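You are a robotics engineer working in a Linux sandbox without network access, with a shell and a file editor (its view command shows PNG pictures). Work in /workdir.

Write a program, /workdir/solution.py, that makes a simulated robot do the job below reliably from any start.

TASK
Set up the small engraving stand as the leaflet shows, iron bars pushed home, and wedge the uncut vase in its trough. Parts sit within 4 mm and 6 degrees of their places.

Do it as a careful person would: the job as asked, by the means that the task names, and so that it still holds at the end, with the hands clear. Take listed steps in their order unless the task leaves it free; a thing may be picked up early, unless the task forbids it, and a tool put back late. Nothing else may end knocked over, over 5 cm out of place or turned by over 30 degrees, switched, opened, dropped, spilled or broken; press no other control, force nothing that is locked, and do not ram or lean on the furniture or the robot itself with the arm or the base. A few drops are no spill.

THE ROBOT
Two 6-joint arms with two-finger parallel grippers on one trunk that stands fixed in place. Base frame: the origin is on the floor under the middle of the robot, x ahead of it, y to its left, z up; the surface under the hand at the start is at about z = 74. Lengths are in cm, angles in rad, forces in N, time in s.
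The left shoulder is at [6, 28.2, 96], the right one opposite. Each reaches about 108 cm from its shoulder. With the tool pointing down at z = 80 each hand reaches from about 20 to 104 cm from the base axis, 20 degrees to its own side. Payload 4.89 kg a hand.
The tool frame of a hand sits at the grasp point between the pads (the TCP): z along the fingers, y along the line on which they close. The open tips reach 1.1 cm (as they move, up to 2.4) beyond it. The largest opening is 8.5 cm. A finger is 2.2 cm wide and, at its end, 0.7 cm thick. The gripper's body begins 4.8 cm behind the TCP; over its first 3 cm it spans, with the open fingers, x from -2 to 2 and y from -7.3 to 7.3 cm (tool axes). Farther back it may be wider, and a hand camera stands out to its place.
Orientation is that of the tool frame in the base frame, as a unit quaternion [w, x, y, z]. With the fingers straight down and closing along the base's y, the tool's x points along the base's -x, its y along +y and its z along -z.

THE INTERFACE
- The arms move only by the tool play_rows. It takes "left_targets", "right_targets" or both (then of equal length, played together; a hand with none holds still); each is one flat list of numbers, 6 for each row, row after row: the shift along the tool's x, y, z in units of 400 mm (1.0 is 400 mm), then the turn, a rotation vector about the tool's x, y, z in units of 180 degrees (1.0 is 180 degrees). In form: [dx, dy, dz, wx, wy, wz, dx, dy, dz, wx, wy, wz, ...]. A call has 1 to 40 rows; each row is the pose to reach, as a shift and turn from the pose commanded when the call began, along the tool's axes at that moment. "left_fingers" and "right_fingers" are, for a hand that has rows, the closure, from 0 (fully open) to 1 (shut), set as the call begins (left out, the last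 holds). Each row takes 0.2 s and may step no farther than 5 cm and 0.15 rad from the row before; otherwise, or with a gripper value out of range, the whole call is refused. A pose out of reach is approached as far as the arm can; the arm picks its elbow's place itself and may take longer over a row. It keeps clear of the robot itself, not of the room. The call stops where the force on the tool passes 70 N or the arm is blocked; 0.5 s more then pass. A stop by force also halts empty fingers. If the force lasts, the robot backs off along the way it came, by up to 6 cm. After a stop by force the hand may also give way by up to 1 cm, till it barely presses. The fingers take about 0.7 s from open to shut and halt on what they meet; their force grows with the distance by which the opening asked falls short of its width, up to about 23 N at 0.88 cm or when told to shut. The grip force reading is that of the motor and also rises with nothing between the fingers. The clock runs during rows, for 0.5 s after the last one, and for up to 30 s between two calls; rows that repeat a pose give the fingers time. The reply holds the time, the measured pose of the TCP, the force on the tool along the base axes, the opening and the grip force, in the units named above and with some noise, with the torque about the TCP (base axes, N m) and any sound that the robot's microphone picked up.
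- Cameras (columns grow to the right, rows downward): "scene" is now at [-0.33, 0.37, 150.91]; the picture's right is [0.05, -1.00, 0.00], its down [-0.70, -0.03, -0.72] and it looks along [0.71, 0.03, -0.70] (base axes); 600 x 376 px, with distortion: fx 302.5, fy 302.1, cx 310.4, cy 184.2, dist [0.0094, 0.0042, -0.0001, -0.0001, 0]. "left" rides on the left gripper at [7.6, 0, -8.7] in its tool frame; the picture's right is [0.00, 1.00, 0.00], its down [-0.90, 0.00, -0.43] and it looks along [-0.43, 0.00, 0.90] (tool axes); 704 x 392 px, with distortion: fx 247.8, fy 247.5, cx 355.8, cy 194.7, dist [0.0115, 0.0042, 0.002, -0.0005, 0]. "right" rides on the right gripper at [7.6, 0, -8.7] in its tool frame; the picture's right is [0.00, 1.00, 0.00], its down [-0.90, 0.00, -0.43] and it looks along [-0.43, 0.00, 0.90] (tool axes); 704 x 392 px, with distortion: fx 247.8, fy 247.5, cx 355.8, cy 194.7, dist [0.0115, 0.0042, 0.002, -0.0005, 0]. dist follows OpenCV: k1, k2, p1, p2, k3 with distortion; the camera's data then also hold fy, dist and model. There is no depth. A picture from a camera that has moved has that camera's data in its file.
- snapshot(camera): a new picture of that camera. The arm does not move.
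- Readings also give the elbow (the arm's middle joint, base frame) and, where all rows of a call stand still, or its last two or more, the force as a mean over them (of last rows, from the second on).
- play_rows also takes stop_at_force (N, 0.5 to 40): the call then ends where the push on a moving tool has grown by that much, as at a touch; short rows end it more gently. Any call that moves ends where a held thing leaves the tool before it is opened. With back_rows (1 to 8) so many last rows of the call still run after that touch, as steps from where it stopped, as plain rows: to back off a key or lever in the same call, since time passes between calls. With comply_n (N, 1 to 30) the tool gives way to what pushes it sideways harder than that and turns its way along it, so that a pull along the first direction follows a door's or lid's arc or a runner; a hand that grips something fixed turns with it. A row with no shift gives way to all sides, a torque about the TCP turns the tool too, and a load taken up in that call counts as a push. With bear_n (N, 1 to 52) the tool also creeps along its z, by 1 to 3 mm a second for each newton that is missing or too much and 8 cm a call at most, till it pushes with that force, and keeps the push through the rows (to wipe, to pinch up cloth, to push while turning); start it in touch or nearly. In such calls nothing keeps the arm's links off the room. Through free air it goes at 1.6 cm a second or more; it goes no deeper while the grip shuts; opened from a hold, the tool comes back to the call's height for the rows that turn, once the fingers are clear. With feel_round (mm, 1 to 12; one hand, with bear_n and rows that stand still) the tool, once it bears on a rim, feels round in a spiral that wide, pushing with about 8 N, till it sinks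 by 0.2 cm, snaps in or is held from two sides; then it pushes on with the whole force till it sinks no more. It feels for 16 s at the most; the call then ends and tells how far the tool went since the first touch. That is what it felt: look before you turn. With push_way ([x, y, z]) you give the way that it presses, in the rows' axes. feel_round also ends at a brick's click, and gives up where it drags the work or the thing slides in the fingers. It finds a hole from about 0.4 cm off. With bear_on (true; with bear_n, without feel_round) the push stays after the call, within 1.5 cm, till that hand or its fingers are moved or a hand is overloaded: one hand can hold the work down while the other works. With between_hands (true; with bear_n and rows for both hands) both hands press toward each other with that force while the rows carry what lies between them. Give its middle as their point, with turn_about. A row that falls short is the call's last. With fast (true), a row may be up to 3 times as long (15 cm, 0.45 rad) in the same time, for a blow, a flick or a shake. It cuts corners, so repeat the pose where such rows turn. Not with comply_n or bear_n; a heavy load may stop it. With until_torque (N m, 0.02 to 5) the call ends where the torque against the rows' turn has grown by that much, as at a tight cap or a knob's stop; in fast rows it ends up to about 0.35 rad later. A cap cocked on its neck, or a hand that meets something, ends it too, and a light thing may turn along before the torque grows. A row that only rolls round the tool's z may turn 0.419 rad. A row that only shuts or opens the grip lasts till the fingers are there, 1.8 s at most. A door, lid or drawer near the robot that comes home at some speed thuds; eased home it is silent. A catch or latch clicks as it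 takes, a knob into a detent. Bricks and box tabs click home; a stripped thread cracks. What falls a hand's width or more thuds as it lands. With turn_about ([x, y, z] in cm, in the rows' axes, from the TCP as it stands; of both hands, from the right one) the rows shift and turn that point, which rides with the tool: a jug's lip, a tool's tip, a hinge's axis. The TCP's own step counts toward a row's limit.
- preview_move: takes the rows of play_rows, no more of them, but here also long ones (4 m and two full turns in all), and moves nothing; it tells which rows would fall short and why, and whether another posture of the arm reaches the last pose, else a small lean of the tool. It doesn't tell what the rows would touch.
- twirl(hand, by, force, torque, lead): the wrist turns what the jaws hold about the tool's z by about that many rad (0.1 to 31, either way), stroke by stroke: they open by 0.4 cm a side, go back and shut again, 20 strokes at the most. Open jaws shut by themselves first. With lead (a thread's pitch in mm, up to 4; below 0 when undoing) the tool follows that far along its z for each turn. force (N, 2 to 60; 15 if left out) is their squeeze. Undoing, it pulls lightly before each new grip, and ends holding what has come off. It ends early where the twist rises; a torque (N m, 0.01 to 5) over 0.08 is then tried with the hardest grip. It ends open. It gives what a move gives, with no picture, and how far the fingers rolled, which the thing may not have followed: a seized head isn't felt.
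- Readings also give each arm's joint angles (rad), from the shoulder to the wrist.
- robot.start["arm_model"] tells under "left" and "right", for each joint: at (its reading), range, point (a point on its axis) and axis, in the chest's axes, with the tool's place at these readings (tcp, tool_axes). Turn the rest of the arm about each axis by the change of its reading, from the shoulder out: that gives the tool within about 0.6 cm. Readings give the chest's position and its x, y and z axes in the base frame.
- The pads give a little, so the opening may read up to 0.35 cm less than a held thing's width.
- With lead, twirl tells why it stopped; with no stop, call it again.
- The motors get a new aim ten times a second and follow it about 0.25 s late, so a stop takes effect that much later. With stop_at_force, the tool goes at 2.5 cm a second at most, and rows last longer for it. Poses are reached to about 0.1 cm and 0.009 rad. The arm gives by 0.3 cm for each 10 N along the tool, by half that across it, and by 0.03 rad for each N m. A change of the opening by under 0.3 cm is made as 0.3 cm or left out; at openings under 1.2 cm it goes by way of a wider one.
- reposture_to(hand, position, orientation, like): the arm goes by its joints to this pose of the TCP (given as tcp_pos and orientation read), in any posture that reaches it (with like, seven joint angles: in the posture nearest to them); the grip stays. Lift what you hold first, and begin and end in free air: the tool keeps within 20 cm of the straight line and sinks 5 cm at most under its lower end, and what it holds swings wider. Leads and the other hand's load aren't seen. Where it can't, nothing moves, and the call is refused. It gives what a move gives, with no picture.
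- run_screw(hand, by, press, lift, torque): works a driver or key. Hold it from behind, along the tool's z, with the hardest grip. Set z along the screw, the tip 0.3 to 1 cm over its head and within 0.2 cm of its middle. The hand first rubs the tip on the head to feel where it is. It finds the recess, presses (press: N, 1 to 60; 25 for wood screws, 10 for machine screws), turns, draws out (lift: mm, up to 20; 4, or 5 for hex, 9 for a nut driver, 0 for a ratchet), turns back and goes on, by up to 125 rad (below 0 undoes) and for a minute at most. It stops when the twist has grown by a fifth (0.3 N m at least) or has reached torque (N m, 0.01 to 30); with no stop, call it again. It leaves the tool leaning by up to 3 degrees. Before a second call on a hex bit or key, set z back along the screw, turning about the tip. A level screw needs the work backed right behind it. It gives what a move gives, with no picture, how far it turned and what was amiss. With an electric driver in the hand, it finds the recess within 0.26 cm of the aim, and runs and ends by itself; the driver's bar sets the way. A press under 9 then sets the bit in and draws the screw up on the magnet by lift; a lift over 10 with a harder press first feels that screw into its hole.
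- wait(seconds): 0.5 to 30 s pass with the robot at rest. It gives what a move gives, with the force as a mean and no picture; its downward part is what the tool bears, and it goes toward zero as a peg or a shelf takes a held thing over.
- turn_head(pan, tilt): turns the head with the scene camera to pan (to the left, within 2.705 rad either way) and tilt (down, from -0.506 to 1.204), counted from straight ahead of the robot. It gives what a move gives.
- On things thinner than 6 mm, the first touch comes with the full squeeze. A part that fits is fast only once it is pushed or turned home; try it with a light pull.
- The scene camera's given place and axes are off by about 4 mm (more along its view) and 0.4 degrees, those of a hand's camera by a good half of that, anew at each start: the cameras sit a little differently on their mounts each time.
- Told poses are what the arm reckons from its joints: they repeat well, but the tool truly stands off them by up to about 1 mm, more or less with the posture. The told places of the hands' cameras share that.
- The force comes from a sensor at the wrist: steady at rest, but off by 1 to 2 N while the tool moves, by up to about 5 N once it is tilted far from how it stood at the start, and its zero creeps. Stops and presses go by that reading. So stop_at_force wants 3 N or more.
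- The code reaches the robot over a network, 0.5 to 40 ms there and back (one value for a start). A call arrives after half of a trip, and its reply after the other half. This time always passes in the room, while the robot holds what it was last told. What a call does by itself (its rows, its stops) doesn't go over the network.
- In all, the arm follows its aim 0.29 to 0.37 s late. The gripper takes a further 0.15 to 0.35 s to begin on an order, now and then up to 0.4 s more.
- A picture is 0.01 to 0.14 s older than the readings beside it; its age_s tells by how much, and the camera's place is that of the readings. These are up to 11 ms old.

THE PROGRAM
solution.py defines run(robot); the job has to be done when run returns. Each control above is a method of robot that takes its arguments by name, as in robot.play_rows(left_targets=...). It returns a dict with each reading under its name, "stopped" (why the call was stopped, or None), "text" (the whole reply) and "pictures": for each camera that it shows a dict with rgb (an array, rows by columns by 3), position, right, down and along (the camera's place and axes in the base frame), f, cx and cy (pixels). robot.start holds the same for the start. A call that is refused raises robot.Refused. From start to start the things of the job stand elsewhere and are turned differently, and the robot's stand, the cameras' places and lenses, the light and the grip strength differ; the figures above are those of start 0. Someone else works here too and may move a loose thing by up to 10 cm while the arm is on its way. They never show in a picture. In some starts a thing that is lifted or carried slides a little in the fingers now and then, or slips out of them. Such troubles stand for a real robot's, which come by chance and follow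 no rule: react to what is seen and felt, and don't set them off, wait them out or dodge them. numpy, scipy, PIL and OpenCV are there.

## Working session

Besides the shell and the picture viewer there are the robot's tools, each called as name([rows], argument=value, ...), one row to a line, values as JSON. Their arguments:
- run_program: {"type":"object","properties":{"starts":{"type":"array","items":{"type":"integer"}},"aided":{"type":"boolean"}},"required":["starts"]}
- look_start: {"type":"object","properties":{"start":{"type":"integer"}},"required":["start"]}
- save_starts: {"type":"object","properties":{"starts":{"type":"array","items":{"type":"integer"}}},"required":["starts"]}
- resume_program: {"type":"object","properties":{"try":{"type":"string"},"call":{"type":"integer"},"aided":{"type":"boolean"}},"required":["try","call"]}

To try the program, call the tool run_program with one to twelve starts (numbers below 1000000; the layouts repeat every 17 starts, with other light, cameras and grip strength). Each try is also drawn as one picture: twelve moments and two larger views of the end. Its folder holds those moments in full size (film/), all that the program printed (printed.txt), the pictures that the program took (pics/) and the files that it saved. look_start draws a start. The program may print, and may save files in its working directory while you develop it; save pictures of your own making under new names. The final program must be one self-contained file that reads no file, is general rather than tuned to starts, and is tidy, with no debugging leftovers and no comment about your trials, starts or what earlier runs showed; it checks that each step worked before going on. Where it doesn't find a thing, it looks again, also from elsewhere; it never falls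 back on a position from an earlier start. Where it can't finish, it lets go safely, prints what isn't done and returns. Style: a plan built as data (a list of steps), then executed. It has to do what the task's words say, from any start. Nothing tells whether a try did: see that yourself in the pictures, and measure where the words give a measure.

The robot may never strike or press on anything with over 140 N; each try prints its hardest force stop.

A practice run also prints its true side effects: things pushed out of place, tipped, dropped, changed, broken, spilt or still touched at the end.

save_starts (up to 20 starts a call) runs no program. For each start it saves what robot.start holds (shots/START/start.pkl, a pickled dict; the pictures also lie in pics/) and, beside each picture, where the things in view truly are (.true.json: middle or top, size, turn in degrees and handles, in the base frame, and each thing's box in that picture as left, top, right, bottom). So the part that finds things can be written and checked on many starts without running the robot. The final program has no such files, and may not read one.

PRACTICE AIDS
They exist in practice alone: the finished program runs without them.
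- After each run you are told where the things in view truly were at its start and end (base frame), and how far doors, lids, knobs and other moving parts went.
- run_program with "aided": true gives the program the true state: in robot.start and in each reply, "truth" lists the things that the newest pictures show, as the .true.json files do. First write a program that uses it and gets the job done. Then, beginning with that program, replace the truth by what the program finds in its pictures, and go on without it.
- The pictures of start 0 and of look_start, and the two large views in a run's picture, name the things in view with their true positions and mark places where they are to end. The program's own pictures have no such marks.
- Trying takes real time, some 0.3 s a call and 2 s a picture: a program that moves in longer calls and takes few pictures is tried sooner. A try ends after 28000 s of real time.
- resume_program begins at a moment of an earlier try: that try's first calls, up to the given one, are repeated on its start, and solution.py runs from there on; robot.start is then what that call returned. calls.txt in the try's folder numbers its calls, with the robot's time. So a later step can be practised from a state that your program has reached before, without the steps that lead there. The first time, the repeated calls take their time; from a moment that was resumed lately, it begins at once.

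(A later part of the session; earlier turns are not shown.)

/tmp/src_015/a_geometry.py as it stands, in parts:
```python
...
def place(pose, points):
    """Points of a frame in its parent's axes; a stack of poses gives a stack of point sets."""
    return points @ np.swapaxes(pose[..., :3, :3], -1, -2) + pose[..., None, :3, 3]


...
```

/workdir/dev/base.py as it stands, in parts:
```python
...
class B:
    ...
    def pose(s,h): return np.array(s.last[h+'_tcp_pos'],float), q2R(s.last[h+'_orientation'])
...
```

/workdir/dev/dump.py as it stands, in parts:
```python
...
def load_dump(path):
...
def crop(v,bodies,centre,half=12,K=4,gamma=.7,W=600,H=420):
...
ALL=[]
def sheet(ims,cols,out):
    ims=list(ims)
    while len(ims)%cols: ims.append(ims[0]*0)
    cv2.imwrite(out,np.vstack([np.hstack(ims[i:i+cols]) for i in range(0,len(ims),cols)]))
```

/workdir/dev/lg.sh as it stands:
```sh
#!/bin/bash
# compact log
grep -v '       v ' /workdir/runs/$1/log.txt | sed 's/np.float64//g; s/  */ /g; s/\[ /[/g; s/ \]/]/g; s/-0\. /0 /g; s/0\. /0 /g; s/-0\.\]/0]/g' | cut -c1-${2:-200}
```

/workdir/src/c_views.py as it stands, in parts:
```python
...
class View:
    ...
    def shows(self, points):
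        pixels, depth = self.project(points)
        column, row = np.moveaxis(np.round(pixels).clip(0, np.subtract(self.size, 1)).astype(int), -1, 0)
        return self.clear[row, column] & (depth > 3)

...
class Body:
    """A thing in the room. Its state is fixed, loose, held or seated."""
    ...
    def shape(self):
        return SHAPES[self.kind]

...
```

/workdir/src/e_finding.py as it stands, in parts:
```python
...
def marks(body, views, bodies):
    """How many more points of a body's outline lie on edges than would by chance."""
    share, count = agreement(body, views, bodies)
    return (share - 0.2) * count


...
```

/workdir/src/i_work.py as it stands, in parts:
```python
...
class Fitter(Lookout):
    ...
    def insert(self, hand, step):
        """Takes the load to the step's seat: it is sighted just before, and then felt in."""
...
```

run_program(starts=[48,49,50,51,52,53,54,55,56,57,58,59], aided=true)

```text
start 48: the program ran to its end; ended at 1299 s after 562 calls; force stops 0; side effects: none; picture: runs/017_start48/film.png
truly, at the start (base frame, cm): stand leg middle [74.9, 17.2, 79.6], turned 46.0 degrees; stand leg middle [74.6, 23.5, 79.6], turned -172.0 degrees; stand leg middle [55.7, 15.1, 75.4], turned -6.0 degrees; stand leg middle [38.6, -8.3, 79.6], turned 15.0 degrees; cross bearer middle [44.5, -9.7, 76.7], turned -9.0 degrees; cross bearer middle [40.9, -23.0, 76.7], turned 87.0 degrees; trough plank middle [63.6, -42.5, 76.1], turned 0.0 degrees; iron bar middle [49.3, 21.5, 74.7], turned -76.0 degrees; iron bar middle [48.0, 3.6, 74.7], turned -97.0 degrees; cleat middle [39.8, -35.1, 77.3], turned -142.0 degrees; uncut vase middle [52.5, -54.5, 77.9], turned -90.0 degrees; wedge middle [45.9,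 -31.0, 75.4], turned -85.0 degrees; leaflet middle [82.6, -9.4, 87.3], turned -104.0 degrees
truly, at the end (base frame, cm): stand leg middle [52.0, -6.5, 80.8], turned 90.0 degrees; stand leg middle [61.0, -6.5, 80.8], turned -90.0 degrees; stand leg middle [52.0, -23.5, 80.8], turned 0.0 degrees; stand leg middle [61.0, -23.5, 80.8], turned 0.0 degrees; cross bearer middle [56.5, -6.5, 87.5], turned -90.0 degrees; cross bearer middle [56.5, -23.5, 87.5], turned 90.0 degrees; trough plank middle [56.5, -15.0, 89.3], turned 90.0 degrees; iron bar middle [54.5, -23.5, 88.8], turned -91.0 degrees; iron bar middle [54.4, -6.4, 88.8], turned -91.0 degrees; cleat middle [56.4, -1.5, 92.9], turned -90.0 degrees; uncut vase middle [56.5, -14.9, 93.6], turned -180.0 degrees; wedge middle [56.5, -28.2, 94.0], turned -89.0 degrees
Trouble: the wedge slipped out of the fingers
Trouble: the leg is not where it was
Trouble: the leg slipped out of the fingers
The stand is set up and the vase is wedged in its trough.

start 49: the program ran to its end; ended at 1089 s after 474 calls; force stops 0; side effects: none; picture: runs/017_start49/film.png
truly, at the start (base frame, cm): stand leg middle [50.8, 23.3, 79.6], turned 48.0 degrees; stand leg middle [74.3, 12.2, 79.6], turned 0.0 degrees; stand leg middle [57.3, 45.4, 79.6], turned 47.0 degrees; stand leg middle [72.6, 50.4, 79.6], turned 17.0 degrees; cross bearer middle [47.0, 3.6, 76.7], turned 30.0 degrees; cross bearer middle [53.8, -12.3, 76.7], turned 10.0 degrees; trough plank middle [58.9, -24.4, 76.1], turned -1.0 degrees; iron bar middle [52.8, 36.6, 76.0], turned -90.0 degrees; iron bar middle [52.8, 31.4, 76.0], turned -90.0 degrees; cleat middle [74.4, 1.2, 77.3], turned 174.0 degrees; uncut vase middle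 [57.5, -34.5, 77.9], turned -90.0 degrees; wedge middle [45.2, -11.5, 75.4], turned -131.0 degrees
truly, at the end (base frame, cm): stand leg middle [57.0, -3.5, 80.8], turned 88.0 degrees; stand leg middle [66.0, -3.5, 80.8], turned 0.0 degrees; stand leg middle [57.0, 13.5, 80.8], turned 0.0 degrees; stand leg middle [66.0, 13.5, 80.8], turned 0.0 degrees; cross bearer middle [61.5, 13.5, 87.5], turned 90.0 degrees; cross bearer middle [61.5, -3.5, 87.5], turned -91.0 degrees; trough plank middle [61.5, 5.0, 89.3], turned 90.0 degrees; iron bar middle [59.5, -3.5, 88.8], turned -91.0 degrees; iron bar middle [59.4, 13.5, 88.8], turned -90.0 degrees; cleat middle [61.5, 18.6, 92.9], turned -89.0 degrees; uncut vase middle [61.5, 5.1, 93.6], turned -180.0 degrees; wedge middle [61.6, -8.2, 94.0], turned -90.0 degrees
The stand is set up and the vase is wedged in its trough.

start 50: the program ran to its end; ended at 2936 s after 1247 calls; force stops 0; side effects: none; picture: runs/017_start50/film.png
truly, at the start (base frame, cm): stand leg middle [65.9, 17.4, 79.6], turned -133.0 degrees; stand leg middle [83.0, -12.3, 79.6], turned 53.0 degrees; stand leg middle [80.1, 38.8, 79.6], turned 102.0 degrees; stand leg middle [65.4, 50.0, 79.6], turned -25.0 degrees; cross bearer middle [50.1, 10.4, 76.7], turned 12.0 degrees; cross bearer middle [51.4, -8.7, 76.7], turned 27.0 degrees; trough plank middle [62.1, -27.8, 76.1], turned 5.0 degrees; iron bar middle [54.8, 34.8, 74.7], turned -90.0 degrees; iron bar middle [60.3, 23.0, 74.9], turned 9.0 degrees; cleat middle [76.4, 18.0, 76.4], turned -10.0 degrees; uncut vase middle [62.5, -39.5, 77.9], turned -90.0 degrees; wedge middle [82.4, 6.1, 75.4], turned 38.0 degrees; leaflet middle [100.0, 3.5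, 87.3], turned -83.0 degrees
truly, at the end (base frame, cm): stand leg middle [71.0, 8.5, 80.8], turned -90.0 degrees; stand leg middle [71.0, -8.5, 80.8], turned -90.0 degrees; stand leg middle [62.0, 8.5, 80.8], turned 90.0 degrees; stand leg middle [62.0, -8.5, 80.8], turned -1.0 degrees; cross bearer middle [66.6, -8.5, 87.5], turned -91.0 degrees; cross bearer middle [66.6, 8.4, 87.5], turned 90.0 degrees; trough plank middle [66.6, -0.1, 89.4], turned -90.0 degrees; iron bar middle [53.5, -26.0, 74.7], turned 149.0 degrees; iron bar middle [57.2, 52.0, 74.7], turned 90.0 degrees; cleat middle [76.4, 18.0, 76.4], turned -10.0 degrees; uncut vase middle [62.5, -39.5, 77.9], turned -90.0 degrees; wedge middle [67.5, -52.0, 75.4], turned 120.0 degrees
Trouble: the fingers did not close on the wedge
Trouble: the bearer slipped out of the fingers
Trouble: the plank slipped out of the fingers
Trouble: the fingers did not close on the plank
Trouble: the bearer is not where it was
Trouble: the leg is not where it was
Trouble: the left bar does not go in
Trouble: the left bar does not go in
Trouble: the bar slipped out of the fingers
Trouble: the left bar does not go in
Trouble: the left bar does not go in
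Trouble: the left bar does not go in
Trouble: the left bar does not go in
Trouble: the left bar does not go in
Not done: left bar, right bar, cleat, vase, wedge

start 51: the program ran to its end; ended at 1320 s after 473 calls; force stops 0; side effects: none; picture: runs/017_start51/film.png
truly, at the start (base frame, cm): stand leg middle [91.7, 11.6, 79.6], turned -1.0 degrees; stand leg middle [63.7, 12.0, 79.6], turned 122.0 degrees; stand leg middle [83.0, 19.3, 79.6], turned 101.0 degrees; stand leg middle [76.2, 23.0, 79.6], turned 86.0 degrees; cross bearer middle [63.5, 20.3, 76.7], turned -63.0 degrees; cross bearer middle [64.2, -10.6, 76.7], turned 56.0 degrees; trough plank middle [72.5, -26.1, 76.1], turned -4.0 degrees; iron bar middle [65.1, 41.5, 74.7], turned -72.0 degrees; iron bar middle [67.9, 31.4, 76.0], turned -90.0 degrees; cleat middle [90.7, 3.4, 77.3], turned 145.0 degrees; uncut vase middle [72.5, -34.5, 77.9], turned -90.0 degrees; wedge middle [91.0, -6.8, 75.4], turned 15.0 degrees
truly, at the end (base frame, cm): stand leg middle [72.0, -3.5, 80.8], turned 0.0 degrees; stand leg middle [81.0, 13.5, 80.8], turned 90.0 degrees; stand leg middle [72.0, 13.5, 80.8], turned 180.0 degrees; stand leg middle [81.0, -3.5, 80.8], turned 90.0 degrees; cross bearer middle [76.5, 13.5, 87.5], turned -90.0 degrees; cross bearer middle [76.5, -3.5, 87.5], turned 90.0 degrees; trough plank middle [76.5, 5.0, 89.3], turned 90.0 degrees; iron bar middle [74.5, -3.5, 88.8], turned -90.0 degrees; iron bar middle [74.5, 13.4, 88.8], turned -90.0 degrees; cleat middle [76.5, 18.6, 92.9], turned 90.0 degrees; uncut vase middle [76.5, 5.2, 93.6], turned -180.0 degrees; wedge middle [76.5, -8.2, 94.0], turned -90.0 degrees
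Trouble: the wedge is not where it was
The stand is set up and the vase is wedged in its trough.

start 52: the program ran to its end; ended at 1279 s after 554 calls; force stops 0; side effects: none; picture: runs/017_start52/film.png
truly, at the start (base frame, cm): stand leg middle [49.4, 28.2, 79.6], turned 132.0 degrees; stand leg middle [73.1, -24.5, 79.6], turned -50.0 degrees; stand leg middle [59.8, 27.0, 79.6], turned 157.0 degrees; stand leg middle [78.5, 24.3, 79.6], turned 23.0 degrees; cross bearer middle [75.3, -7.1, 76.7], turned -12.0 degrees; cross bearer middle [46.8, -24.1, 76.7], turned -53.0 degrees; trough plank middle [61.6, -41.5, 76.1], turned 0.0 degrees; iron bar middle [52.9, 21.6, 76.0], turned -90.0 degrees; iron bar middle [49.9, 11.4, 74.9], turned -39.0 degrees; cleat middle [50.4, -15.5, 77.3], turned 94.0 degrees; uncut vase middle [57.5, -49.5, 77.9], turned -90.0 degrees; wedge middle [51.9, -32.3, 75.4], turned -178.0 degrees; leaflet middle [94.7, -11.9, 87.3], turned -101.0 degrees
truly, at the end (base frame, cm): stand leg middle [57.0, -18.5, 80.8], turned 180.0 degrees; stand leg middle [66.0, -1.5, 80.8], turned -90.0 degrees; stand leg middle [57.0, -1.5, 80.8], turned -180.0 degrees; stand leg middle [66.0, -18.5, 80.8], turned 0.0 degrees; cross bearer middle [61.6, -1.5, 87.5], turned -90.0 degrees; cross bearer middle [61.6, -18.5, 87.5], turned -90.0 degrees; trough plank middle [61.6, -10.1, 89.3], turned 90.0 degrees; iron bar middle [59.5, -1.6, 88.8], turned -90.0 degrees; iron bar middle [59.5, -18.6, 88.8], turned -90.0 degrees; cleat middle [61.6, 3.5, 92.9], turned 90.0 degrees; uncut vase middle [61.6, -10.0, 93.6], turned 180.0 degrees; wedge middle [61.5, -23.2, 94.0], turned -90.0 degrees
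Trouble: the bearer slipped out of the fingers
The stand is set up and the vase is wedged in its trough.

start 53: the program ran to its end; ended at 1235 s after 531 calls; force stops 0; side effects: none; picture: runs/017_start53/film.png
truly, at the start (base frame, cm): stand leg middle [61.9, 25.5, 79.6], turned 106.0 degrees; stand leg middle [54.6, 45.7, 79.6], turned -126.0 degrees; stand leg middle [82.4, 39.9, 79.6], turned 167.0 degrees; stand leg middle [76.7, 20.4, 79.6], turned 134.0 degrees; cross bearer middle [52.5, 13.2, 76.7], turned 167.0 degrees; cross bearer middle [57.6, -16.7, 76.7], turned 105.0 degrees; trough plank middle [64.5, -24.8, 76.1], turned 1.0 degrees; iron bar middle [46.7, 21.1, 74.7], turned -178.0 degrees; iron bar middle [69.0, 47.3, 74.7], turned -94.0 degrees; cleat middle [77.5, 3.4, 77.3], turned -12.0 degrees; uncut vase middle [62.5, -34.5, 77.9], turned -90.0 degrees; wedge middle [49.5, -3.2, 75.4], turned 137.0 degrees
truly, at the end (base frame, cm): stand leg middle [62.0, 13.5, 80.8], turned 90.0 degrees; stand leg middle [62.0, -3.5, 80.8], turned 180.0 degrees; stand leg middle [71.0, 13.5, 80.8], turned -180.0 degrees; cross bearer middle [66.6, 13.4, 87.5], turned -90.0 degrees; cross bearer middle [66.5, -3.6, 87.5], turned 90.0 degrees; trough plank middle [66.5, 4.9, 89.3], turned -90.0 degrees; iron bar middle [63.1, -3.5, 88.8], turned -90.0 degrees; iron bar middle [64.5, 13.5, 88.8], turned -91.0 degrees; cleat middle [66.6, 18.4, 92.9], turned 90.0 degrees; uncut vase middle [66.5, 5.0, 93.6], turned 180.0 degrees; wedge middle [53.7, -20.8, 75.4], turned -59.0 degrees
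Trouble: the fingers met something on their way to the wedge
Trouble: the leg slipped out of the fingers
Trouble: the wedge does not go in
Trouble: there is no clear way for the right hand
Trouble: there is no clear way for the right hand
Trouble: there is no clear way for the right hand
Trouble: there is no clear way for the right hand
Trouble: there is no clear way for the right hand
Trouble: there is no clear way for the right hand
Trouble: there is no clear way for the right hand
Trouble: there is no clear way for the right hand
Not done: wedge

start 54: the program ran to its end; ended at 1354 s after 582 calls; force stops 0; side effects: none; picture: runs/017_start54/film.png
truly, at the start (base frame, cm): stand leg middle [53.8, 26.8, 79.6], turned -113.0 degrees; stand leg middle [84.2, 3.6, 79.6], turned -169.0 degrees; stand leg middle [62.1, 16.7, 80.1], turned -145.0 degrees; stand leg middle [73.0, 12.4, 79.6], turned -51.0 degrees; cross bearer middle [58.1, -33.0, 76.7], turned 103.0 degrees; cross bearer middle [86.2, -22.1, 76.7], turned 3.0 degrees; trough plank middle [70.3, -45.2, 76.1], turned -2.0 degrees; iron bar middle [67.3, 27.8, 74.7], turned -133.0 degrees; iron bar middle [59.9, 7.9, 75.2], turned 115.0 degrees; cleat middle [77.6, -29.1, 77.3], turned -93.0 degrees; uncut vase middle [67.5, -54.5, 77.9], turned -90.0 degrees; wedge middle [88.1, -37.9, 75.4], turned -15.0 degrees
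truly, at the end (base frame, cm): stand leg middle [67.0, -23.5, 80.8], turned 0.0 degrees; stand leg middle [76.0, -23.5, 80.8], turned -90.0 degrees; stand leg middle [76.0, -6.5, 80.8], turned -90.0 degrees; stand leg middle [67.0, -6.5, 80.8], turned 0.0 degrees; cross bearer middle [71.5, -6.5, 87.5], turned 90.0 degrees; cross bearer middle [71.5, -23.6, 87.5], turned -90.0 degrees; trough plank middle [71.5, -15.0, 89.3], turned -90.0 degrees; iron bar middle [69.5, -23.5, 88.8], turned -90.0 degrees; iron bar middle [69.4, -6.5, 88.8], turned -90.0 degrees; cleat middle [71.6, -1.4, 92.9], turned -91.0 degrees; uncut vase middle [71.5, -14.7, 93.6], turned 180.0 degrees; wedge middle [71.4, -28.2, 94.0], turned -90.0 degrees
Trouble: the wedge did not stay in its place
Trouble: the wedge did not stay in its place
The stand is set up and the vase is wedged in its trough.

start 55: the program ran to its end; ended at 1508 s after 658 calls; force stops 0; side effects: none; picture: runs/017_start55/film.png
truly, at the start (base frame, cm): stand leg middle [47.9, 15.2, 79.6], turned 179.0 degrees; stand leg middle [73.5, 18.4, 79.6], turned -56.0 degrees; stand leg middle [58.9, 52.5, 79.6], turned 13.0 degrees; stand leg middle [54.2, 35.7, 80.1], turned 48.0 degrees; cross bearer middle [75.2, -2.5, 76.7], turned -36.0 degrees; cross bearer middle [48.5, -0.4, 76.7], turned -4.0 degrees; trough plank middle [65.7, -24.1, 76.1], turned 9.0 degrees; iron bar middle [42.6, 8.5, 74.7], turned 174.0 degrees; iron bar middle [42.6, 37.7, 74.7], turned 16.0 degrees; cleat middle [51.2, -45.3, 77.3], turned 40.0 degrees; uncut vase middle [57.5, -34.5, 77.9], turned -90.0 degrees; wedge middle [44.2, -20.0, 75.4], turned -63.0 degrees
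truly, at the end (base frame, cm): stand leg middle [57.0, 13.5, 80.8], turned 180.0 degrees; stand leg middle [66.0, 13.5, 80.8], turned -90.0 degrees; stand leg middle [66.0, -3.5, 80.8], turned 0.0 degrees; stand leg middle [57.0, -3.5, 80.8], turned 0.0 degrees; cross bearer middle [61.6, 13.5, 87.5], turned -90.0 degrees; cross bearer middle [61.5, -3.5, 87.5], turned -90.0 degrees; trough plank middle [61.6, 4.9, 89.3], turned 90.0 degrees; iron bar middle [59.5, 13.5, 88.8], turned -90.0 degrees; iron bar middle [59.5, -3.5, 88.8], turned -90.0 degrees; cleat middle [61.6, 18.3, 94.7], turned 90.0 degrees; uncut vase middle [61.6, 5.1, 93.6], turned 180.0 degrees; wedge middle [61.6, -8.2, 94.0], turned -90.0 degrees
Trouble: the bearer slipped out of the fingers
Trouble: the bar slipped out of the fingers
Trouble: the cleat slipped out of the fingers
Trouble: the vase slipped out of the fingers
Trouble: the vase is not where it was
Trouble: the fingers did not close on the wedge
The stand is set up and the vase is wedged in its trough.

start 56: the program ran to its end; ended at 1243 s after 514 calls; force stops 0; side effects: none; picture: runs/017_start56/film.png
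truly, at the start (base frame, cm): stand leg middle [49.9, 18.3, 79.6], turned 133.0 degrees; stand leg middle [81.2, 34.2, 75.4], turned 173.0 degrees; stand leg middle [56.3, 20.4, 79.6], turned 85.0 degrees; stand leg middle [60.5, 31.7, 80.1], turned -164.0 degrees; cross bearer middle [51.7, 5.0, 76.7], turned -54.0 degrees; cross bearer middle [51.4, -19.1, 76.7], turned 122.0 degrees; trough plank middle [62.7, -30.3, 76.1], turned 0.0 degrees; iron bar middle [54.2, 41.4, 74.7], turned 62.0 degrees; iron bar middle [62.6, 15.8, 74.7], turned -90.0 degrees; cleat middle [80.8, -18.7, 75.2], turned 159.0 degrees; uncut vase middle [62.5, -39.5, 77.9], turned -90.0 degrees; wedge middle [76.5, -14.5, 75.4], turned -171.0 degrees
truly, at the end (base frame, cm): stand leg middle [62.0, 8.5, 80.8], turned 180.0 degrees; stand leg middle [62.0, -8.5, 80.8], turned 0.0 degrees; stand leg middle [71.0, -8.5, 80.8], turned 90.0 degrees; stand leg middle [71.0, 8.5, 80.8], turned 180.0 degrees; cross bearer middle [66.5, 8.4, 87.5], turned -90.0 degrees; cross bearer middle [66.5, -8.5, 87.5], turned 90.0 degrees; trough plank middle [66.5, -0.1, 89.3], turned 90.0 degrees; iron bar middle [64.4, -8.6, 88.8], turned 90.0 degrees; iron bar middle [64.4, 8.4, 88.8], turned -90.0 degrees; cleat middle [66.4, 13.5, 92.9], turned -90.0 degrees; uncut vase middle [66.5, 0.1, 93.6], turned -180.0 degrees; wedge middle [66.5, -13.2, 94.0], turned -90.0 degrees
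Trouble: the bar slipped out of the fingers
The stand is set up and the vase is wedged in its trough.

start 57: the program ran to its end; ended at 1092 s after 475 calls; force stops 0; side effects: none; picture: runs/017_start57/film.png
truly, at the start (base frame, cm): stand leg middle [95.0, 23.9, 79.6], turned 168.0 degrees; stand leg middle [89.1, 31.1, 79.6], turned -70.0 degrees; stand leg middle [84.8, -11.8, 79.6], turned 106.0 degrees; stand leg middle [76.6, 8.6, 78.0], turned 90.0 degrees; cross bearer middle [54.1, 4.4, 76.7], turned -4.0 degrees; cross bearer middle [55.1, -11.0, 76.7], turned -19.0 degrees; trough plank middle [82.7, -34.5, 76.1], turned -5.0 degrees; iron bar middle [83.5, 16.4, 74.7], turned -177.0 degrees; iron bar middle [62.2, 16.2, 74.7], turned -73.0 degrees; cleat middle [55.9, -29.3, 77.3], turned -168.0 degrees; uncut vase middle [67.5, -44.5, 77.9], turned -90.0 degrees; wedge middle [60.4, -22.3, 75.4], turned -14.0 degrees
truly, at the end (base frame, cm): stand leg middle [67.0, -13.5, 80.8], turned -180.0 degrees; stand leg middle [67.0, 3.5, 80.8], turned 0.0 degrees; stand leg middle [76.0, -13.5, 80.8], turned 90.0 degrees; stand leg middle [76.0, 3.5, 80.8], turned 180.0 degrees; cross bearer middle [71.5, 3.4, 87.5], turned 90.0 degrees; cross bearer middle [71.5, -13.5, 87.5], turned -90.0 degrees; trough plank middle [71.4, -5.1, 89.3], turned -90.0 degrees; iron bar middle [69.4, -13.6, 88.8], turned 90.0 degrees; iron bar middle [69.4, 3.4, 88.8], turned -89.0 degrees; cleat middle [71.4, 8.5, 92.9], turned -90.0 degrees; uncut vase middle [71.4, -5.0, 93.6], turned -180.0 degrees; wedge middle [71.5, -18.3, 94.0], turned -90.0 degrees
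Trouble: the fingers met something on their way to the bar
The stand is set up and the vase is wedged in its trough.

start 58: the program ran to its end; ended at 1148 s after 495 calls; force stops 0; side effects: none; picture: runs/017_start58/film.png
truly, at the start (base frame, cm): stand leg middle [83.0, 37.0, 79.6], turned 15.0 degrees; stand leg middle [70.0, -5.8, 79.6], turned -91.0 degrees; stand leg middle [57.8, 41.7, 79.6], turned 113.0 degrees; stand leg middle [74.9, 28.0, 79.6], turned -177.0 degrees; cross bearer middle [46.2, 5.9, 76.7], turned 146.0 degrees; cross bearer middle [47.1, -9.3, 76.7], turned 178.0 degrees; trough plank middle [59.8, -31.3, 76.1], turned 2.0 degrees; iron bar middle [46.9, 37.8, 74.9], turned -135.0 degrees; iron bar middle [52.9, 26.4, 76.0], turned -90.0 degrees; cleat middle [54.4, -18.6, 77.3], turned -51.0 degrees; uncut vase middle [57.5, -39.5, 77.9], turned -90.0 degrees; wedge middle [74.9, 8.6, 75.4], turned 138.0 degrees; leaflet middle [92.2, -7.6, 87.3], turned -91.0 degrees
truly, at the end (base frame, cm): stand leg middle [57.0, 8.5, 80.8], turned 0.0 degrees; stand leg middle [66.0, -8.5, 80.8], turned -90.0 degrees; stand leg middle [57.0, -8.5, 80.8], turned 90.0 degrees; stand leg middle [66.0, 8.5, 80.8], turned 180.0 degrees; cross bearer middle [61.5, 8.5, 87.5], turned 90.0 degrees; cross bearer middle [61.5, -8.5, 87.5], turned 89.0 degrees; trough plank middle [61.5, 0.0, 89.3], turned 90.0 degrees; iron bar middle [59.5, -8.5, 88.8], turned -91.0 degrees; iron bar middle [59.5, 8.5, 88.8], turned -90.0 degrees; cleat middle [61.4, 13.6, 92.9], turned -90.0 degrees; uncut vase middle [61.5, 0.1, 93.6], turned -180.0 degrees; wedge middle [61.5, -13.2, 94.0], turned -90.0 degrees
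The stand is set up and the vase is wedged in its trough.

start 59: the program ran to its end; ended at 1180 s after 489 calls; force stops 0; side effects: none; picture: runs/017_start59/film.png
truly, at the start (base frame, cm): stand leg middle [61.2, 32.3, 79.6], turned -6.0 degrees; stand leg middle [53.0, -7.8, 79.6], turned 0.0 degrees; stand leg middle [86.5, -11.1, 79.6], turned -116.0 degrees; stand leg middle [85.2, 31.9, 79.6], turned 158.0 degrees; cross bearer middle [58.8, -7.6, 76.7], turned -6.0 degrees; cross bearer middle [59.4, -26.6, 76.7], turned 31.0 degrees; trough plank middle [71.9, -39.1, 76.1], turned -3.0 degrees; iron bar middle [62.9, 21.6, 76.0], turned -90.0 degrees; iron bar middle [65.1, 11.3, 74.7], turned -88.0 degrees; cleat middle [76.6, -25.9, 77.3], turned 43.0 degrees; uncut vase middle [67.5, -49.5, 77.9], turned -90.0 degrees; wedge middle [83.6, -22.3, 75.4], turned -88.0 degrees; leaflet middle [100.8, -12.8, 87.3], turned -90.0 degrees
truly, at the end (base frame, cm): stand leg middle [67.0, -1.5, 80.8], turned -1.0 degrees; stand leg middle [76.0, -1.5, 80.8], turned 0.0 degrees; stand leg middle [76.0, -18.5, 80.8], turned 0.0 degrees; stand leg middle [67.0, -18.5, 80.8], turned -180.0 degrees; cross bearer middle [71.6, -1.5, 87.5], turned -90.0 degrees; cross bearer middle [71.5, -18.5, 87.5], turned 90.0 degrees; trough plank middle [71.5, -10.0, 89.3], turned -91.0 degrees; iron bar middle [69.5, -1.5, 88.8], turned -90.0 degrees; iron bar middle [69.5, -18.5, 88.8], turned -91.0 degrees; cleat middle [71.7, 3.5, 92.9], turned -91.0 degrees; uncut vase middle [71.5, -9.9, 93.6], turned 179.0 degrees; wedge middle [71.4, -23.2, 94.0], turned -91.0 degrees
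Trouble: the left hand did not get where it was sent
The stand is set up and the vase is wedged in its trough.
```

```bash
cd /workdir; dev/lg.sh 017_start55 170 | grep "cleat" | grep -v survey | tail -16; echo; dev/lg.sh 017_start50 170 | grep -v "shown\|gripped\|hover\|watch\|carried\|opened" | grep -n "plank\|left bar\|touched" | sed -n '1,34p'
```

```text
[133 962|143] TROUBLE Dropped('the cleat slipped out of the fingers') 
[148 1025|154] cleat right cost 5.4 from [59.3 -50.3 75.2] tilt 40 -> 50 w 4.8 open 6.8 at [0.4 0 0.7]
[149 1038|154] hover cleat moved 0.15
[149 1038|155] shown cleat 0.76 0.60 err[1.29 -0.98 -0.03]
[151 1061|155] shown cleat 0.82 0.36 err[-0.06 -0.05 -1.81]
[151 1068|155] insert cleat (0, 0) left [0.08 0.08 0.02] [-0.6 -0.1 -2.3 0.15 -0.07 -0.12]
[153 1074|155] in place cleat [-0.07 -0.13 -0.02] [-0.5 1.3 0.5]
[153 1074|155] shown cleat 0.80 0.39 err[-0.08 -0.04 -1.87]
[169 1163|167] in place cleat [0.02 -0.07 0.03] [-0.8 -0.2 -0.3]
[169 1163|168] shown cleat 0.75 0.39 err[0.02 0.03 -1.82]
[185 1241|179] in place cleat [0.09 -0.12 0.05] [-0.3 -0.1 -1.2]
[185 1241|180] shown cleat 0.75 0.41 err[0 0.04 -1.8]
[206 1388|192] in place cleat [0 -0.09 0.02] [-1.3 0.5 -0.4]
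[206 1388|193] shown cleat 0.83 0.40 err[-0.02 0.03 -1.83]
[226 1508|201] in place cleat [0.11 -0.17 0.02] [-1.2 -0.2 -0.6]
[226 1508|201] shown cleat 0.84 0.43 err[0.03 0.02 -1.84]

1:[16 67|41] survey 15 base [66.44 0.02 73.96] [('plank', 'err[-0.01 0.02 0.03]'), ('vase', 'err[-0.08 0 -0.02]'), ('wedge', 'err[-0.04 0.01 0.]'), ('bearer', 'err[-0.03 0.
4:[32 182|76] survey 15 base [66.44 0.02 73.96] [('plank', 'err[-0.02 0.05 0.]'), ('vase', 'err[-0.09 -0.02 -0.08]'), ('bearer', 'err[-0.03 0.05 0.]'), ('bearer', 'err[-0.1
31:[71 528|140] survey 15 base [66.46 0.02 73.96] [('plank', 'err[0.01 0.05 0.]'), ('vase', 'err[-0.06 -0.02 -0.08]'), ('bearer', 'err[-0.02 0.06 0.]'), ('cleat', 'err[-0.07
43:[88 703|166] plank right cost 1.2 from [62.1 -27.7 76.1] tilt 0 -> 0 w 5.6 open 7.6 at [0 0 -1.1]
45:[89 721|166] DROP plank [-2.41 -15.39 20.9] gap 0.55 5.62 stopped in row 6 (right hand): the held thing left the tool; the commanded pose is now the measured one
46:[89 721|166] TROUBLE Dropped('the plank slipped out of the fingers') 
53:[104 785|197] right bearer by table plank right cost 10.1 from [60.8 -16.4 76.6] tilt 32 -> 60 w 5.6 open 7.6 at [-0.2 0 0.4]
54:[105 832|198] TROUBLE Moved('the fingers did not close on the plank') 
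81:[170 1294|389] touched, left 1.38 [1.2 -0.5 -2.8 0.07 0.15 0.01]
84:[172 1311|402] plank by table plank left cost 9.9 from [60.9 -16.4 77.4] tilt 40 -> 60 w 5.6 open 7.6 at [-0.2 0 0.4]
86:[177 1382|405] plank left cost 3.0 from [61.5 52.1 89.6] tilt 50 -> 40 w 5.6 open 7.6 at [-1.2 0 -0.7]
88:[180 1416|406] touched, left 0.22 [-2.8 1.4 -2.6 -0.18 -0.32 0.24]
89:[180 1418|406] touched, left 0.22 [-3.1 1.6 -2.8 -0.21 -0.35 0.27]
90:[180 1418|406] insert plank (0, 0) left [-0.03 -0.01 -0.21] [-3.1 1.6 -2.8 -0.21 -0.35 0.27]
91:[182 1424|406] in place plank [0.06 0.02 0.22] [-0.1 0.2 0]
92:[182 1432|408] left bar left cost 5.5 from [60.2 23. 74.9] tilt 4 -> 11 w 1.0 open 3.0 at [0.1 -0.5 -2.3]
94:[185 1466|409] touched, left 5.13 [-1. -0.4 -0.7 0.09 0.02 0.03]
95:[185 1468|409] touched, left 5.11 [-1.1 -0.4 -0.3 0.11 0.01 0.04]
96:[185 1468|409] insert left bar (0, 0) left [5.1 0.02 -0.07] [-1.1 -0.4 -0.3 0.11 0.01 0.04]
98:[187 1480|409] touched, left 5.18 [-1.3 -1.6 -1.3 0.2 -0.01 -0.03]
99:[187 1481|409] touched, left 5.17 [-0.8 -1.1 -0.1 0.16 0.03 0.]
100:[187 1481|409] insert left bar (0, 0) left [5.16 0.01 -0.13] [-0.8 -1.1 -0.1 0.16 0.03 0.]
102:[189 1494|409] touched, left 5.45 [-0.7 -1.7 -0.4 0.11 0.04 -0.08]
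103:[189 1495|409] touched, left 5.38 [-1.1 -1.6 0 0.16 0 -0.04]
104:[189 1495|409] insert left bar (0.25, 0) left [5.38 -0.02 -0.12] [-1.1 -1.6 0 0.16 0 -0.04]
106:[191 1503|410] touched, left 8.56 [-1.8 -0.9 -0.5 0.09 -0.01 -0.03]
107:[191 1504|410] touched, left 8.55 [-0.8 -1.2 -1.4 0.11 0.11 -0.03]
108:[191 1504|410] insert left bar (-0.25, 0) left [8.55 -0.07 0.04] [-0.8 -1.2 -1.4 0.11 0.11 -0.03]
110:[193 1516|410] touched, left 5.38 [-1. -1. -0.3 0.11 0 -0.01]
111:[193 1517|410] touched, left 5.33 [-1.3 -1.3 -0.6 0.14 -0.03 -0.04]
112:[193 1517|410] insert left bar (0, 0.25) left [5.32 -0.03 -0.04] [-1.3 -1.3 -0.6 0.14 -0.03 -0.04]
114:[195 1525|410] touched, left 8.63 [-0.9 -1.4 -1. 0.13 0.03 -0.03]
115:[195 1526|410] touched, left 8.60 [-0.9 -0.7 -0.6 0.09 0.02 0.01]
116:[195 1526|410] insert left bar (0, -0.25) left [8.6 0.08 0.01] [-0.9 -0.7 -0.6 0.09 0.02 0.01]
```

```bash
cd /workdir; ls runs/017_start50 | grep "d1[0-8]" | tr '\n' ' '; cat > /tmp/v1.py <<'E'
import sys;sys.path.insert(0,'/workdir/dev')
import dump;from dump import *
ims=[]
def add(f,kind,half,n=2,draw=True):
    D,V,B=load_dump(f'/workdir/runs/{f}.pkl'); dump.ALL[:]=B
    b=[b for b in B if b.kind==kind][0]
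    V=sorted([v for v in V if v.shows(place(b.pose,b.shape.points)).mean()>.3],key=lambda v:np.linalg.norm(v.eye-b.position))
    print(f,np.round(b.pose[2,:3],2),[round(marks(Body(kind,b.pose@fl),V,[x for x in B if x is not b]),1) for fl in [np.eye(4),*b.shape.flips]])
    for v in (V*2)[:n]: ims.append(crop(v,[b]*draw,b.position,half,W=480,H=320))
add('017_start55/d148_survey','cleat',8); add('017_start55/d149_hover','cleat',8,1); add('017_start55/d151_sight','cleat',8);add('017_start55/d169_survey','cleat',8,1)
add('017_start50/d104_survey','plank',19,2);add('017_start50/d177_hover','plank',19,1) if 0 else 0
import glob
for f in sorted(glob.glob('/workdir/runs/017_start50/d1[78]*_sight.pkl'))[:2]: add(f[14:-4],'plank',19)
sheet(ims,4,'/tmp/a.png')
E
OMP_NUM_THREADS=1 python /tmp/v1.py
```

```text
d104_survey.pkl d105_hover.pkl d120_survey.pkl d121_hover.pkl d123_sight.pkl d126_hover.pkl d141_survey.pkl d142_hover.pkl d144_sight.pkl d147_hover.pkl d162_survey.pkl d163_hover.pkl d165_sight.pkl d167_seated.pkl d168_hover.pkl d170_sight.pkl d172_seated.pkl d173_hover.pkl d175_sight.pkl d178_hover.pkl d180_sight.pkl d182_seated.pkl d183_hover.pkl d185_sight.pkl d187_sight.pkl d189_sight.pkl 017_start55/d148_survey [-1. -0.  0.] [np.float64(93.6)]
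017_start55/d149_hover [-1. -0.  0.] [np.float64(24.6)]
017_start55/d151_sight [-0. -0.  1.] [np.float64(-7.2)]
017_start55/d169_survey [-0.  0.  1.] [np.float64(49.0)]
017_start50/d104_survey [ 0.   -0.18 -0.98] [np.float64(230.2), np.float64(207.7)]
017_start50/d170_sight [ 0.01 -0.46 -0.89] [np.float64(78.4), np.float64(78.3)]
017_start50/d175_sight [-1. -0. -0.] [np.float64(15.4), np.float64(18.3)]
```

View /tmp/a.png

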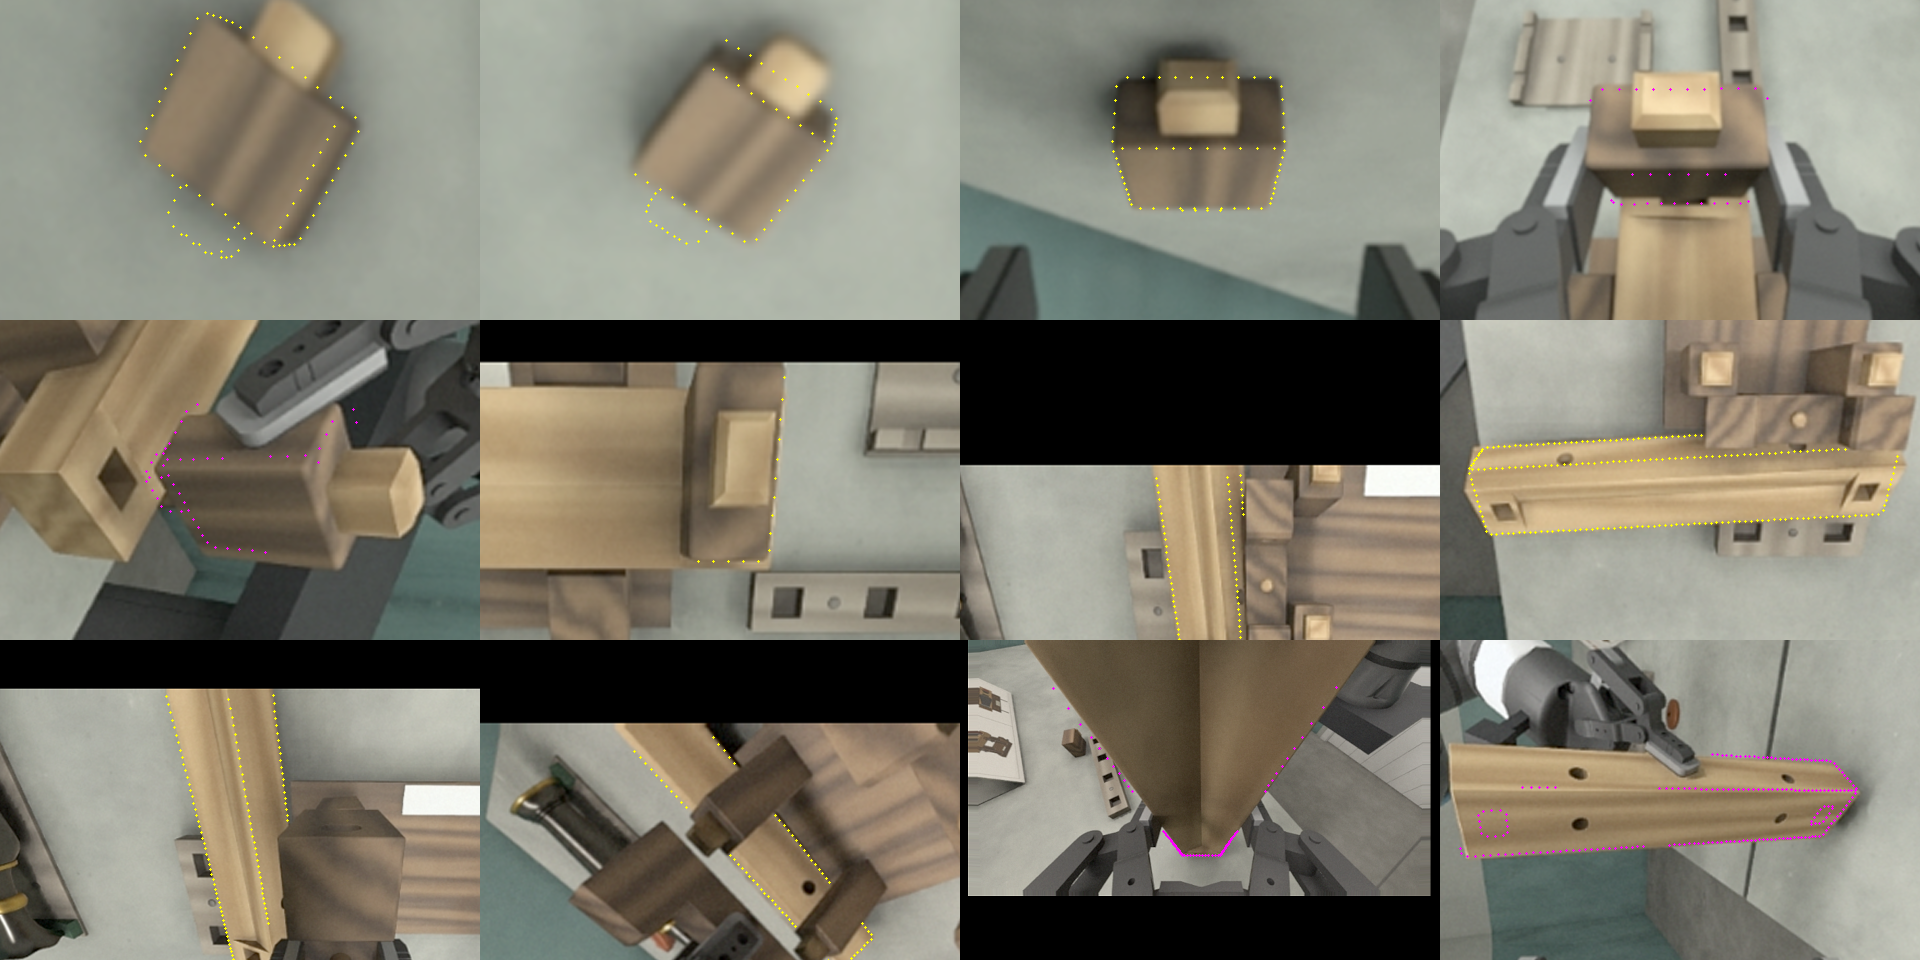

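```bash
cd /workdir; for s in 53 54; do echo == $s; dev/lg.sh 017_start$s 150 | sed -n '/in place vase/,$p' | grep -v "in place [^w]\|shown [^w]\|survey\|carried\|opened\|gripped" | awk '!s[substr($0,index($0,"]"))]++' | head -24; done; dev/lg.sh 017_start59 150 | grep -B3 TROUBLE;  dev/lg.sh 017_start57 150 | grep -B3 TROUBLE; dev/lg.sh 017_start53 150 | grep -B3 "met some"
```

```text
== 53
[135 1032|158] wedge right cost 5.2 from [51.1 -9.6 75.4] tilt 40 -> 50 w 2.8 open 4.8 at [-0.4 0 3.4]
[136 1040|159] hover wedge moved 0.09
[136 1040|159] shown wedge 0.79 0.71 err[0.06 0.05 -0.01]
[136 1062|159] watch True [-23.72 8.46 12.52]
[138 1062|159] sight 1 [-0.01 -0.11 -0.16] [-3.1 -0.4 -0.4] ['err[0.01 0.05 -0.03]']
[138 1062|159] shown wedge 0.79 0.45 err[0.09 -0.01 -0.07]
[138 1069|159] touched, left 1.72 [5.3 -3.5 1.4 0.43 0.5 -0.55]
[138 1070|159] touched, left 1.72 [5.7 -3.4 2.7 0.43 0.55 -0.6]
[138 1070|159] insert wedge (0, 0) left [-0.02 0.04 -1.72] [5.7 -3.4 2.7 0.43 0.55 -0.6]
[140 1073|160] sight 1 [-0.04 0.04 0.02] [0.6 0 0] ['err[0.02 0.05 -0.03]']
[140 1073|160] shown wedge 0.75 0.44 err[0.05 0.09 -0.1]
[140 1080|160] touched, left 1.73 [5.1 -3.3 2. 0.47 0.48 -0.51]
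[140 1081|160] touched, left 1.73 [4.6 -2.5 3.1 0.54 0.47 -0.49]
[140 1081|160] insert wedge (0, 0) left [-0.03 -0.05 -1.73] [4.6 -2.5 3.1 0.54 0.47 -0.49]
[142 1085|160] sight 1 [-0.1 0.02 0.05] [0.2 0.1 -0.3] ['err[0.01 0.06 -0.03]']
[142 1085|160] shown wedge 0.75 0.44 err[-0.07 0.12 -0.01]
[142 1091|160] touched, left 1.74 [4.9 -3.5 2.1 0.52 0.46 -0.51]
[142 1092|160] touched, left 1.74 [4.8 -3.8 2.5 0.52 0.43 -0.49]
[142 1092|160] insert wedge (0.25, 0) left [0.01 0.05 -1.74] [4.8 -3.8 2.5 0.52 0.43 -0.49]
[144 1096|160] sight 1 [-0.07 0.06 0.08] [0.4 -0.2 -0.2] ['err[0.02 0.05 -0.02]']
[144 1096|160] shown wedge 0.75 0.49 err[-0.17 0.13 0.03]
[146 1097|161] sight 1 [-0.05 -0.04 -0.02] [-0.4 -0.1 0.] ['err[0.01 0.06 -0.03]']
[146 1097|161] shown wedge 0.81 0.46 err[-0.11 0.14 0.05]
[146 1104|161] touched, left 1.67 [3.1 -3. 1.8 0.35 0.51 -0.46]
== 54
[104 899|113] wedge right cost 5.2 from [58.5 -67.1 75.4] tilt 40 -> 50 w 2.8 open 4.8 at [-0.4 0 3.4]
[105 906|113] hover wedge moved 0.18
[105 906|113] shown wedge 0.88 0.80 err[0.11 0.05 -0.01]
[105 931|114] watch True [-19.03 -0.32 9.65]
[107 931|114] sight 1 [0.11 -0.03 -0.34] [-1.3 -0.4 0] ['err[-0.07 0.04 -0.05]']
[107 931|114] shown wedge 0.75 0.51 err[0.12 -0.03 -0.23]
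[107 938|114] touched, left 1.38 [3.7 -1.7 -0.1 0.03 0.25 -0.39]
[107 940|114] touched, left 1.40 [4.5 -1.3 0.2 -0.06 0.25 -0.4]
[107 940|114] insert wedge (0, 0) left [-0.08 0.08 -1.4] [4.5 -1.3 0.2 -0.06 0.25 -0.4]
[109 943|114] sight 1 [0.08 -0.05 -0.05] [0 -0.4 0.6] ['err[-0.08 0.03 -0.05]']
[109 943|114] shown wedge 0.75 0.52 err[-0.07 0.01 -0.09]
[109 950|114] touched, left 1.52 [3.6 -1. 0.4 0.06 0.34 -0.44]
[109 951|114] touched, left 1.54 [3.5 -1.3 0.8 0.01 0.33 -0.43]
[109 951|114] insert wedge (0, 0) left [-0.02 0 -1.53] [3.5 -1.3 0.8 0.01 0.33 -0.43]
[111 955|115] sight 1 [0.09 0.02 -0.08] [0.3 -0.7 -0.1] ['err[-0.09 0.03 -0.05]']
[111 955|115] shown wedge 0.75 0.52 err[0.26 0.04 -0.35]
[111 962|115] touched, left 1.46 [3.1 -1.2 0.4 0.04 0.28 -0.39]
[111 963|115] touched, left 1.46 [3.5 -1. 0.5 0.01 0.28 -0.41]
[111 963|115] insert wedge (0.25, 0) left [-0.02 0 -1.47] [3.5 -1. 0.5 0.01 0.28 -0.41]
[113 967|115] sight 1 [0.04 0.01 0.02] [0.3 -0.1 -0.1] ['err[-0.08 0.03 -0.05]']
[113 967|115] shown wedge 0.74 0.54 err[0.3 0.05 -0.42]
[113 974|115] touched, left 1.43 [3.6 -1.1 0.1 0.04 0.31 -0.43]
[113 976|115] touched, left 1.44 [3.7 -0.8 0.3 0.02 0.3 -0.43]
[113 976|115] insert wedge (-0.25, 0) left [0.02 0.07 -1.45] [3.7 -0.8 0.3 0.02 0.3 -0.43]
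[119 945|102] shown wedge 0.61 0.63 err[0.02 -0.01 -0.02]
[119 954|102] gripped gap 2.81 of 2.80 [0.01 0.01 0] [-2. 0.3 0 0.02 -0.19 -0.16] False
[119 962|103] carried [0.8 -1.4 -1.3 -0.02 0.09 -0.2]
[119 969|104] TROUBLE Trouble('the left hand did not get where it was sent') 
[83 630|91] right bar left cost 5.4 from [83.4 16.4 74.5] tilt 1 -> 0 w 1.0 open 3.0 at [0 -0.5 -2.3]
[84 640|91] hover bar moved 0.09
[84 640|91] shown bar 0.91 0.50 err[0.02 0.06 -0.17]
[84 647|91] TROUBLE Moved('the fingers met something on their way to the bar') 
[16 68|69] rear left leg by table wedge right cost 7.6 from [49.4 -3.2 75.4] tilt 0 -> 0 w 2.8 open 4.8 at [-0.5 0 3.]
[17 103|69] hover wedge moved 0.07
[17 103|69] shown wedge 0.95 0.77 err[-0.07 0.07 0.02]
[17 110|69] TROUBLE Moved('the fingers met something on their way to the wedge') 
```

```bash
cd /workdir; cat > /tmp/v1.py <<'E'
import sys;sys.path.insert(0,'/workdir/dev')
import dump;from dump import *
ims=[]
for f in ['017_start53/d140_sight','017_start54/d109_sight']:
    D,V,B=load_dump(f'/workdir/runs/{f}.pkl'); dump.ALL[:]=B
    C=B[0].position
    for h in D['hands']: print(h[0],np.round(h[1][:3,3]-C,1),'x',h[1][:3,0].round(2),'y',h[1][:3,1].round(2),'z',h[1][:3,2].round(2))
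    for v in V: ims.append(cv2.resize((255*(v.rgb[:,:,::-1]/255.)**.7).astype(np.uint8),None,fx=1.2,fy=1.2))
sheet(ims,2,'/tmp/a.png')
E
OMP_NUM_THREADS=1 python /tmp/v1.py; grep -h "insert wedge" runs/01[57]_start*/log.txt | sed 's/  */ /g' | grep -v "1\.[3-9][0-9]*\]" | cut -d']' -f2- | head -30
```

```text
left [-15.9  -2.6  28.8] x [-0.45 -0.88  0.14] y [-0.72  0.26 -0.64] z [ 0.53 -0.39 -0.75]
right [ -0.1 -13.1  29. ] x [ 0.01 -0.69  0.73] y [-1.   -0.01  0.  ] z [ 0.01 -0.73 -0.69]
left [-13.8 -13.6  23.4] x [ 0.17 -0.64  0.75] y [-0.65 -0.64 -0.4 ] z [ 0.74 -0.42 -0.53]
right [ -0.1 -13.1  29.1] x [ 0.01 -0.66  0.75] y [-1.    0.    0.01] z [-0.01 -0.75 -0.66]
 insert wedge (0, 0) left 0.05 [-0.9 -1.8 6.7 -0.25 0.05 0.04]
 insert wedge (0, 0) left 1.61 [ 0.5 -1.9 0.1 -0.22 0.06 -0.01]
 insert wedge (0, 0) left 1.74 [-0.2 -2. 0.7 -0.22 0.07 0.02]
 insert wedge (0.25, 0) left 1.81 [ 0.5 -0.9 0.1 -0.14 0.01 0.01]
 insert wedge (-0.25, 0) left 0.04 [ 1. 1.4 -0.1 0.03 0.02 -0.03]
 insert wedge (0, 0) left 1.41 [ 0.1 -2.5 4.9 0.59 -0.08 0.05]
 insert wedge (0, 0) left 1.48 [-1.1 -2.6 5. 0.69 -0.13 0.14]
 insert wedge (0.25, 0) left 1.67 [-0.9 -2.3 6.4 0.81 -0.05 0.09]
 insert wedge (-0.25, 0) left 1.36 [ 0.1 -1.9 4.5 0.76 0. 0.01]
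 insert wedge (0, 0.25) left -0.18 [-1.5 -4. 10.8 0.37 -0.07 0.09]
 insert wedge (0, 0) left 0.13 [ 2.8 0. 2.8 -0.21 0.32 0.25]
 insert wedge (0, 0) left 0.04 [-0.1 -1.9 1.1 0.1 0.03 -0.05]
 insert wedge (0, 0) left -0.12 [ 1.3 -4.8 3.1 0.71 0.09 -0.13]
 insert wedge (0, 0) left -0.00 [ 0. -0.9 7.1 -0.18 0.17 0. ]
 insert wedge (0, 0) left 0.04 [-2.9 -0.3 7. -0.23 -0.08 0.27]
 insert wedge (0, 0) left 0.03 [-2.4 -0.9 4.6 -0.38 -0.2 0.27]
 insert wedge (-0.25, 0) left [-0.02 -0.01 -0.16] [-0.6 1.9 1.8 -0.14 -0.01 0.03]
 insert wedge (0, 0) left [ 0.03 0.02 -0.09] [-1.2 -1.8 1.1 -0.36 -0.08 0.12]
 insert wedge (0, 0) left [-0.04 0.09 0.05] [ 0.1 -3.4 -1.1 -0.08 0. 0.06]
 insert wedge (0, 0) left [-0.06 0.05 0.04] [ 3.1 -1.7 -1.8 -0.26 0.2 -0.33]
 insert wedge (0, 0) left [-0.08 0.08 -1.4 ] [ 4.5 -1.3 0.2 -0.06 0.25 -0.4 ]
 insert wedge (0, 0.25) left [-0.08 0.05 -1.19] [ 3. -1.6 0.2 0. 0.23 -0.36]
 insert wedge (0, -0.25) left [ 0.04 0.06 -0.21] [ 2.4 -1.2 4.2 0.02 0.35 -0.39]
 insert wedge (0, 0) left [ 0.02 0.05 -0.13] [ 2.8 -2.4 4.4 0.06 0.44 0.21]
 insert wedge (0, 0) left [ 0.02 0.1 -0.02] [ 1.8 -1.7 -0.8 0.11 0.13 -0.14]
 insert wedge (0, 0) left [-0.03 0.04 -0.01] [ 0.4 0.6 1.7 0.04 0.05 -0.03]
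 insert wedge (0, 0) left [-0. 0.07 -0.08] [-1. 1.1 -1.8 -0.46 -0.1 0.11]
 insert wedge (0, 0) left [ 0.02 -0.01 -0.08] [-1.5 -6. 1.4 0.1 -0.09 0.18]
 insert wedge (0, 0) left [ 0. 0.01 -0.06] [-1.6 -1.1 0.9 -0.3 -0.1 0.27]
```

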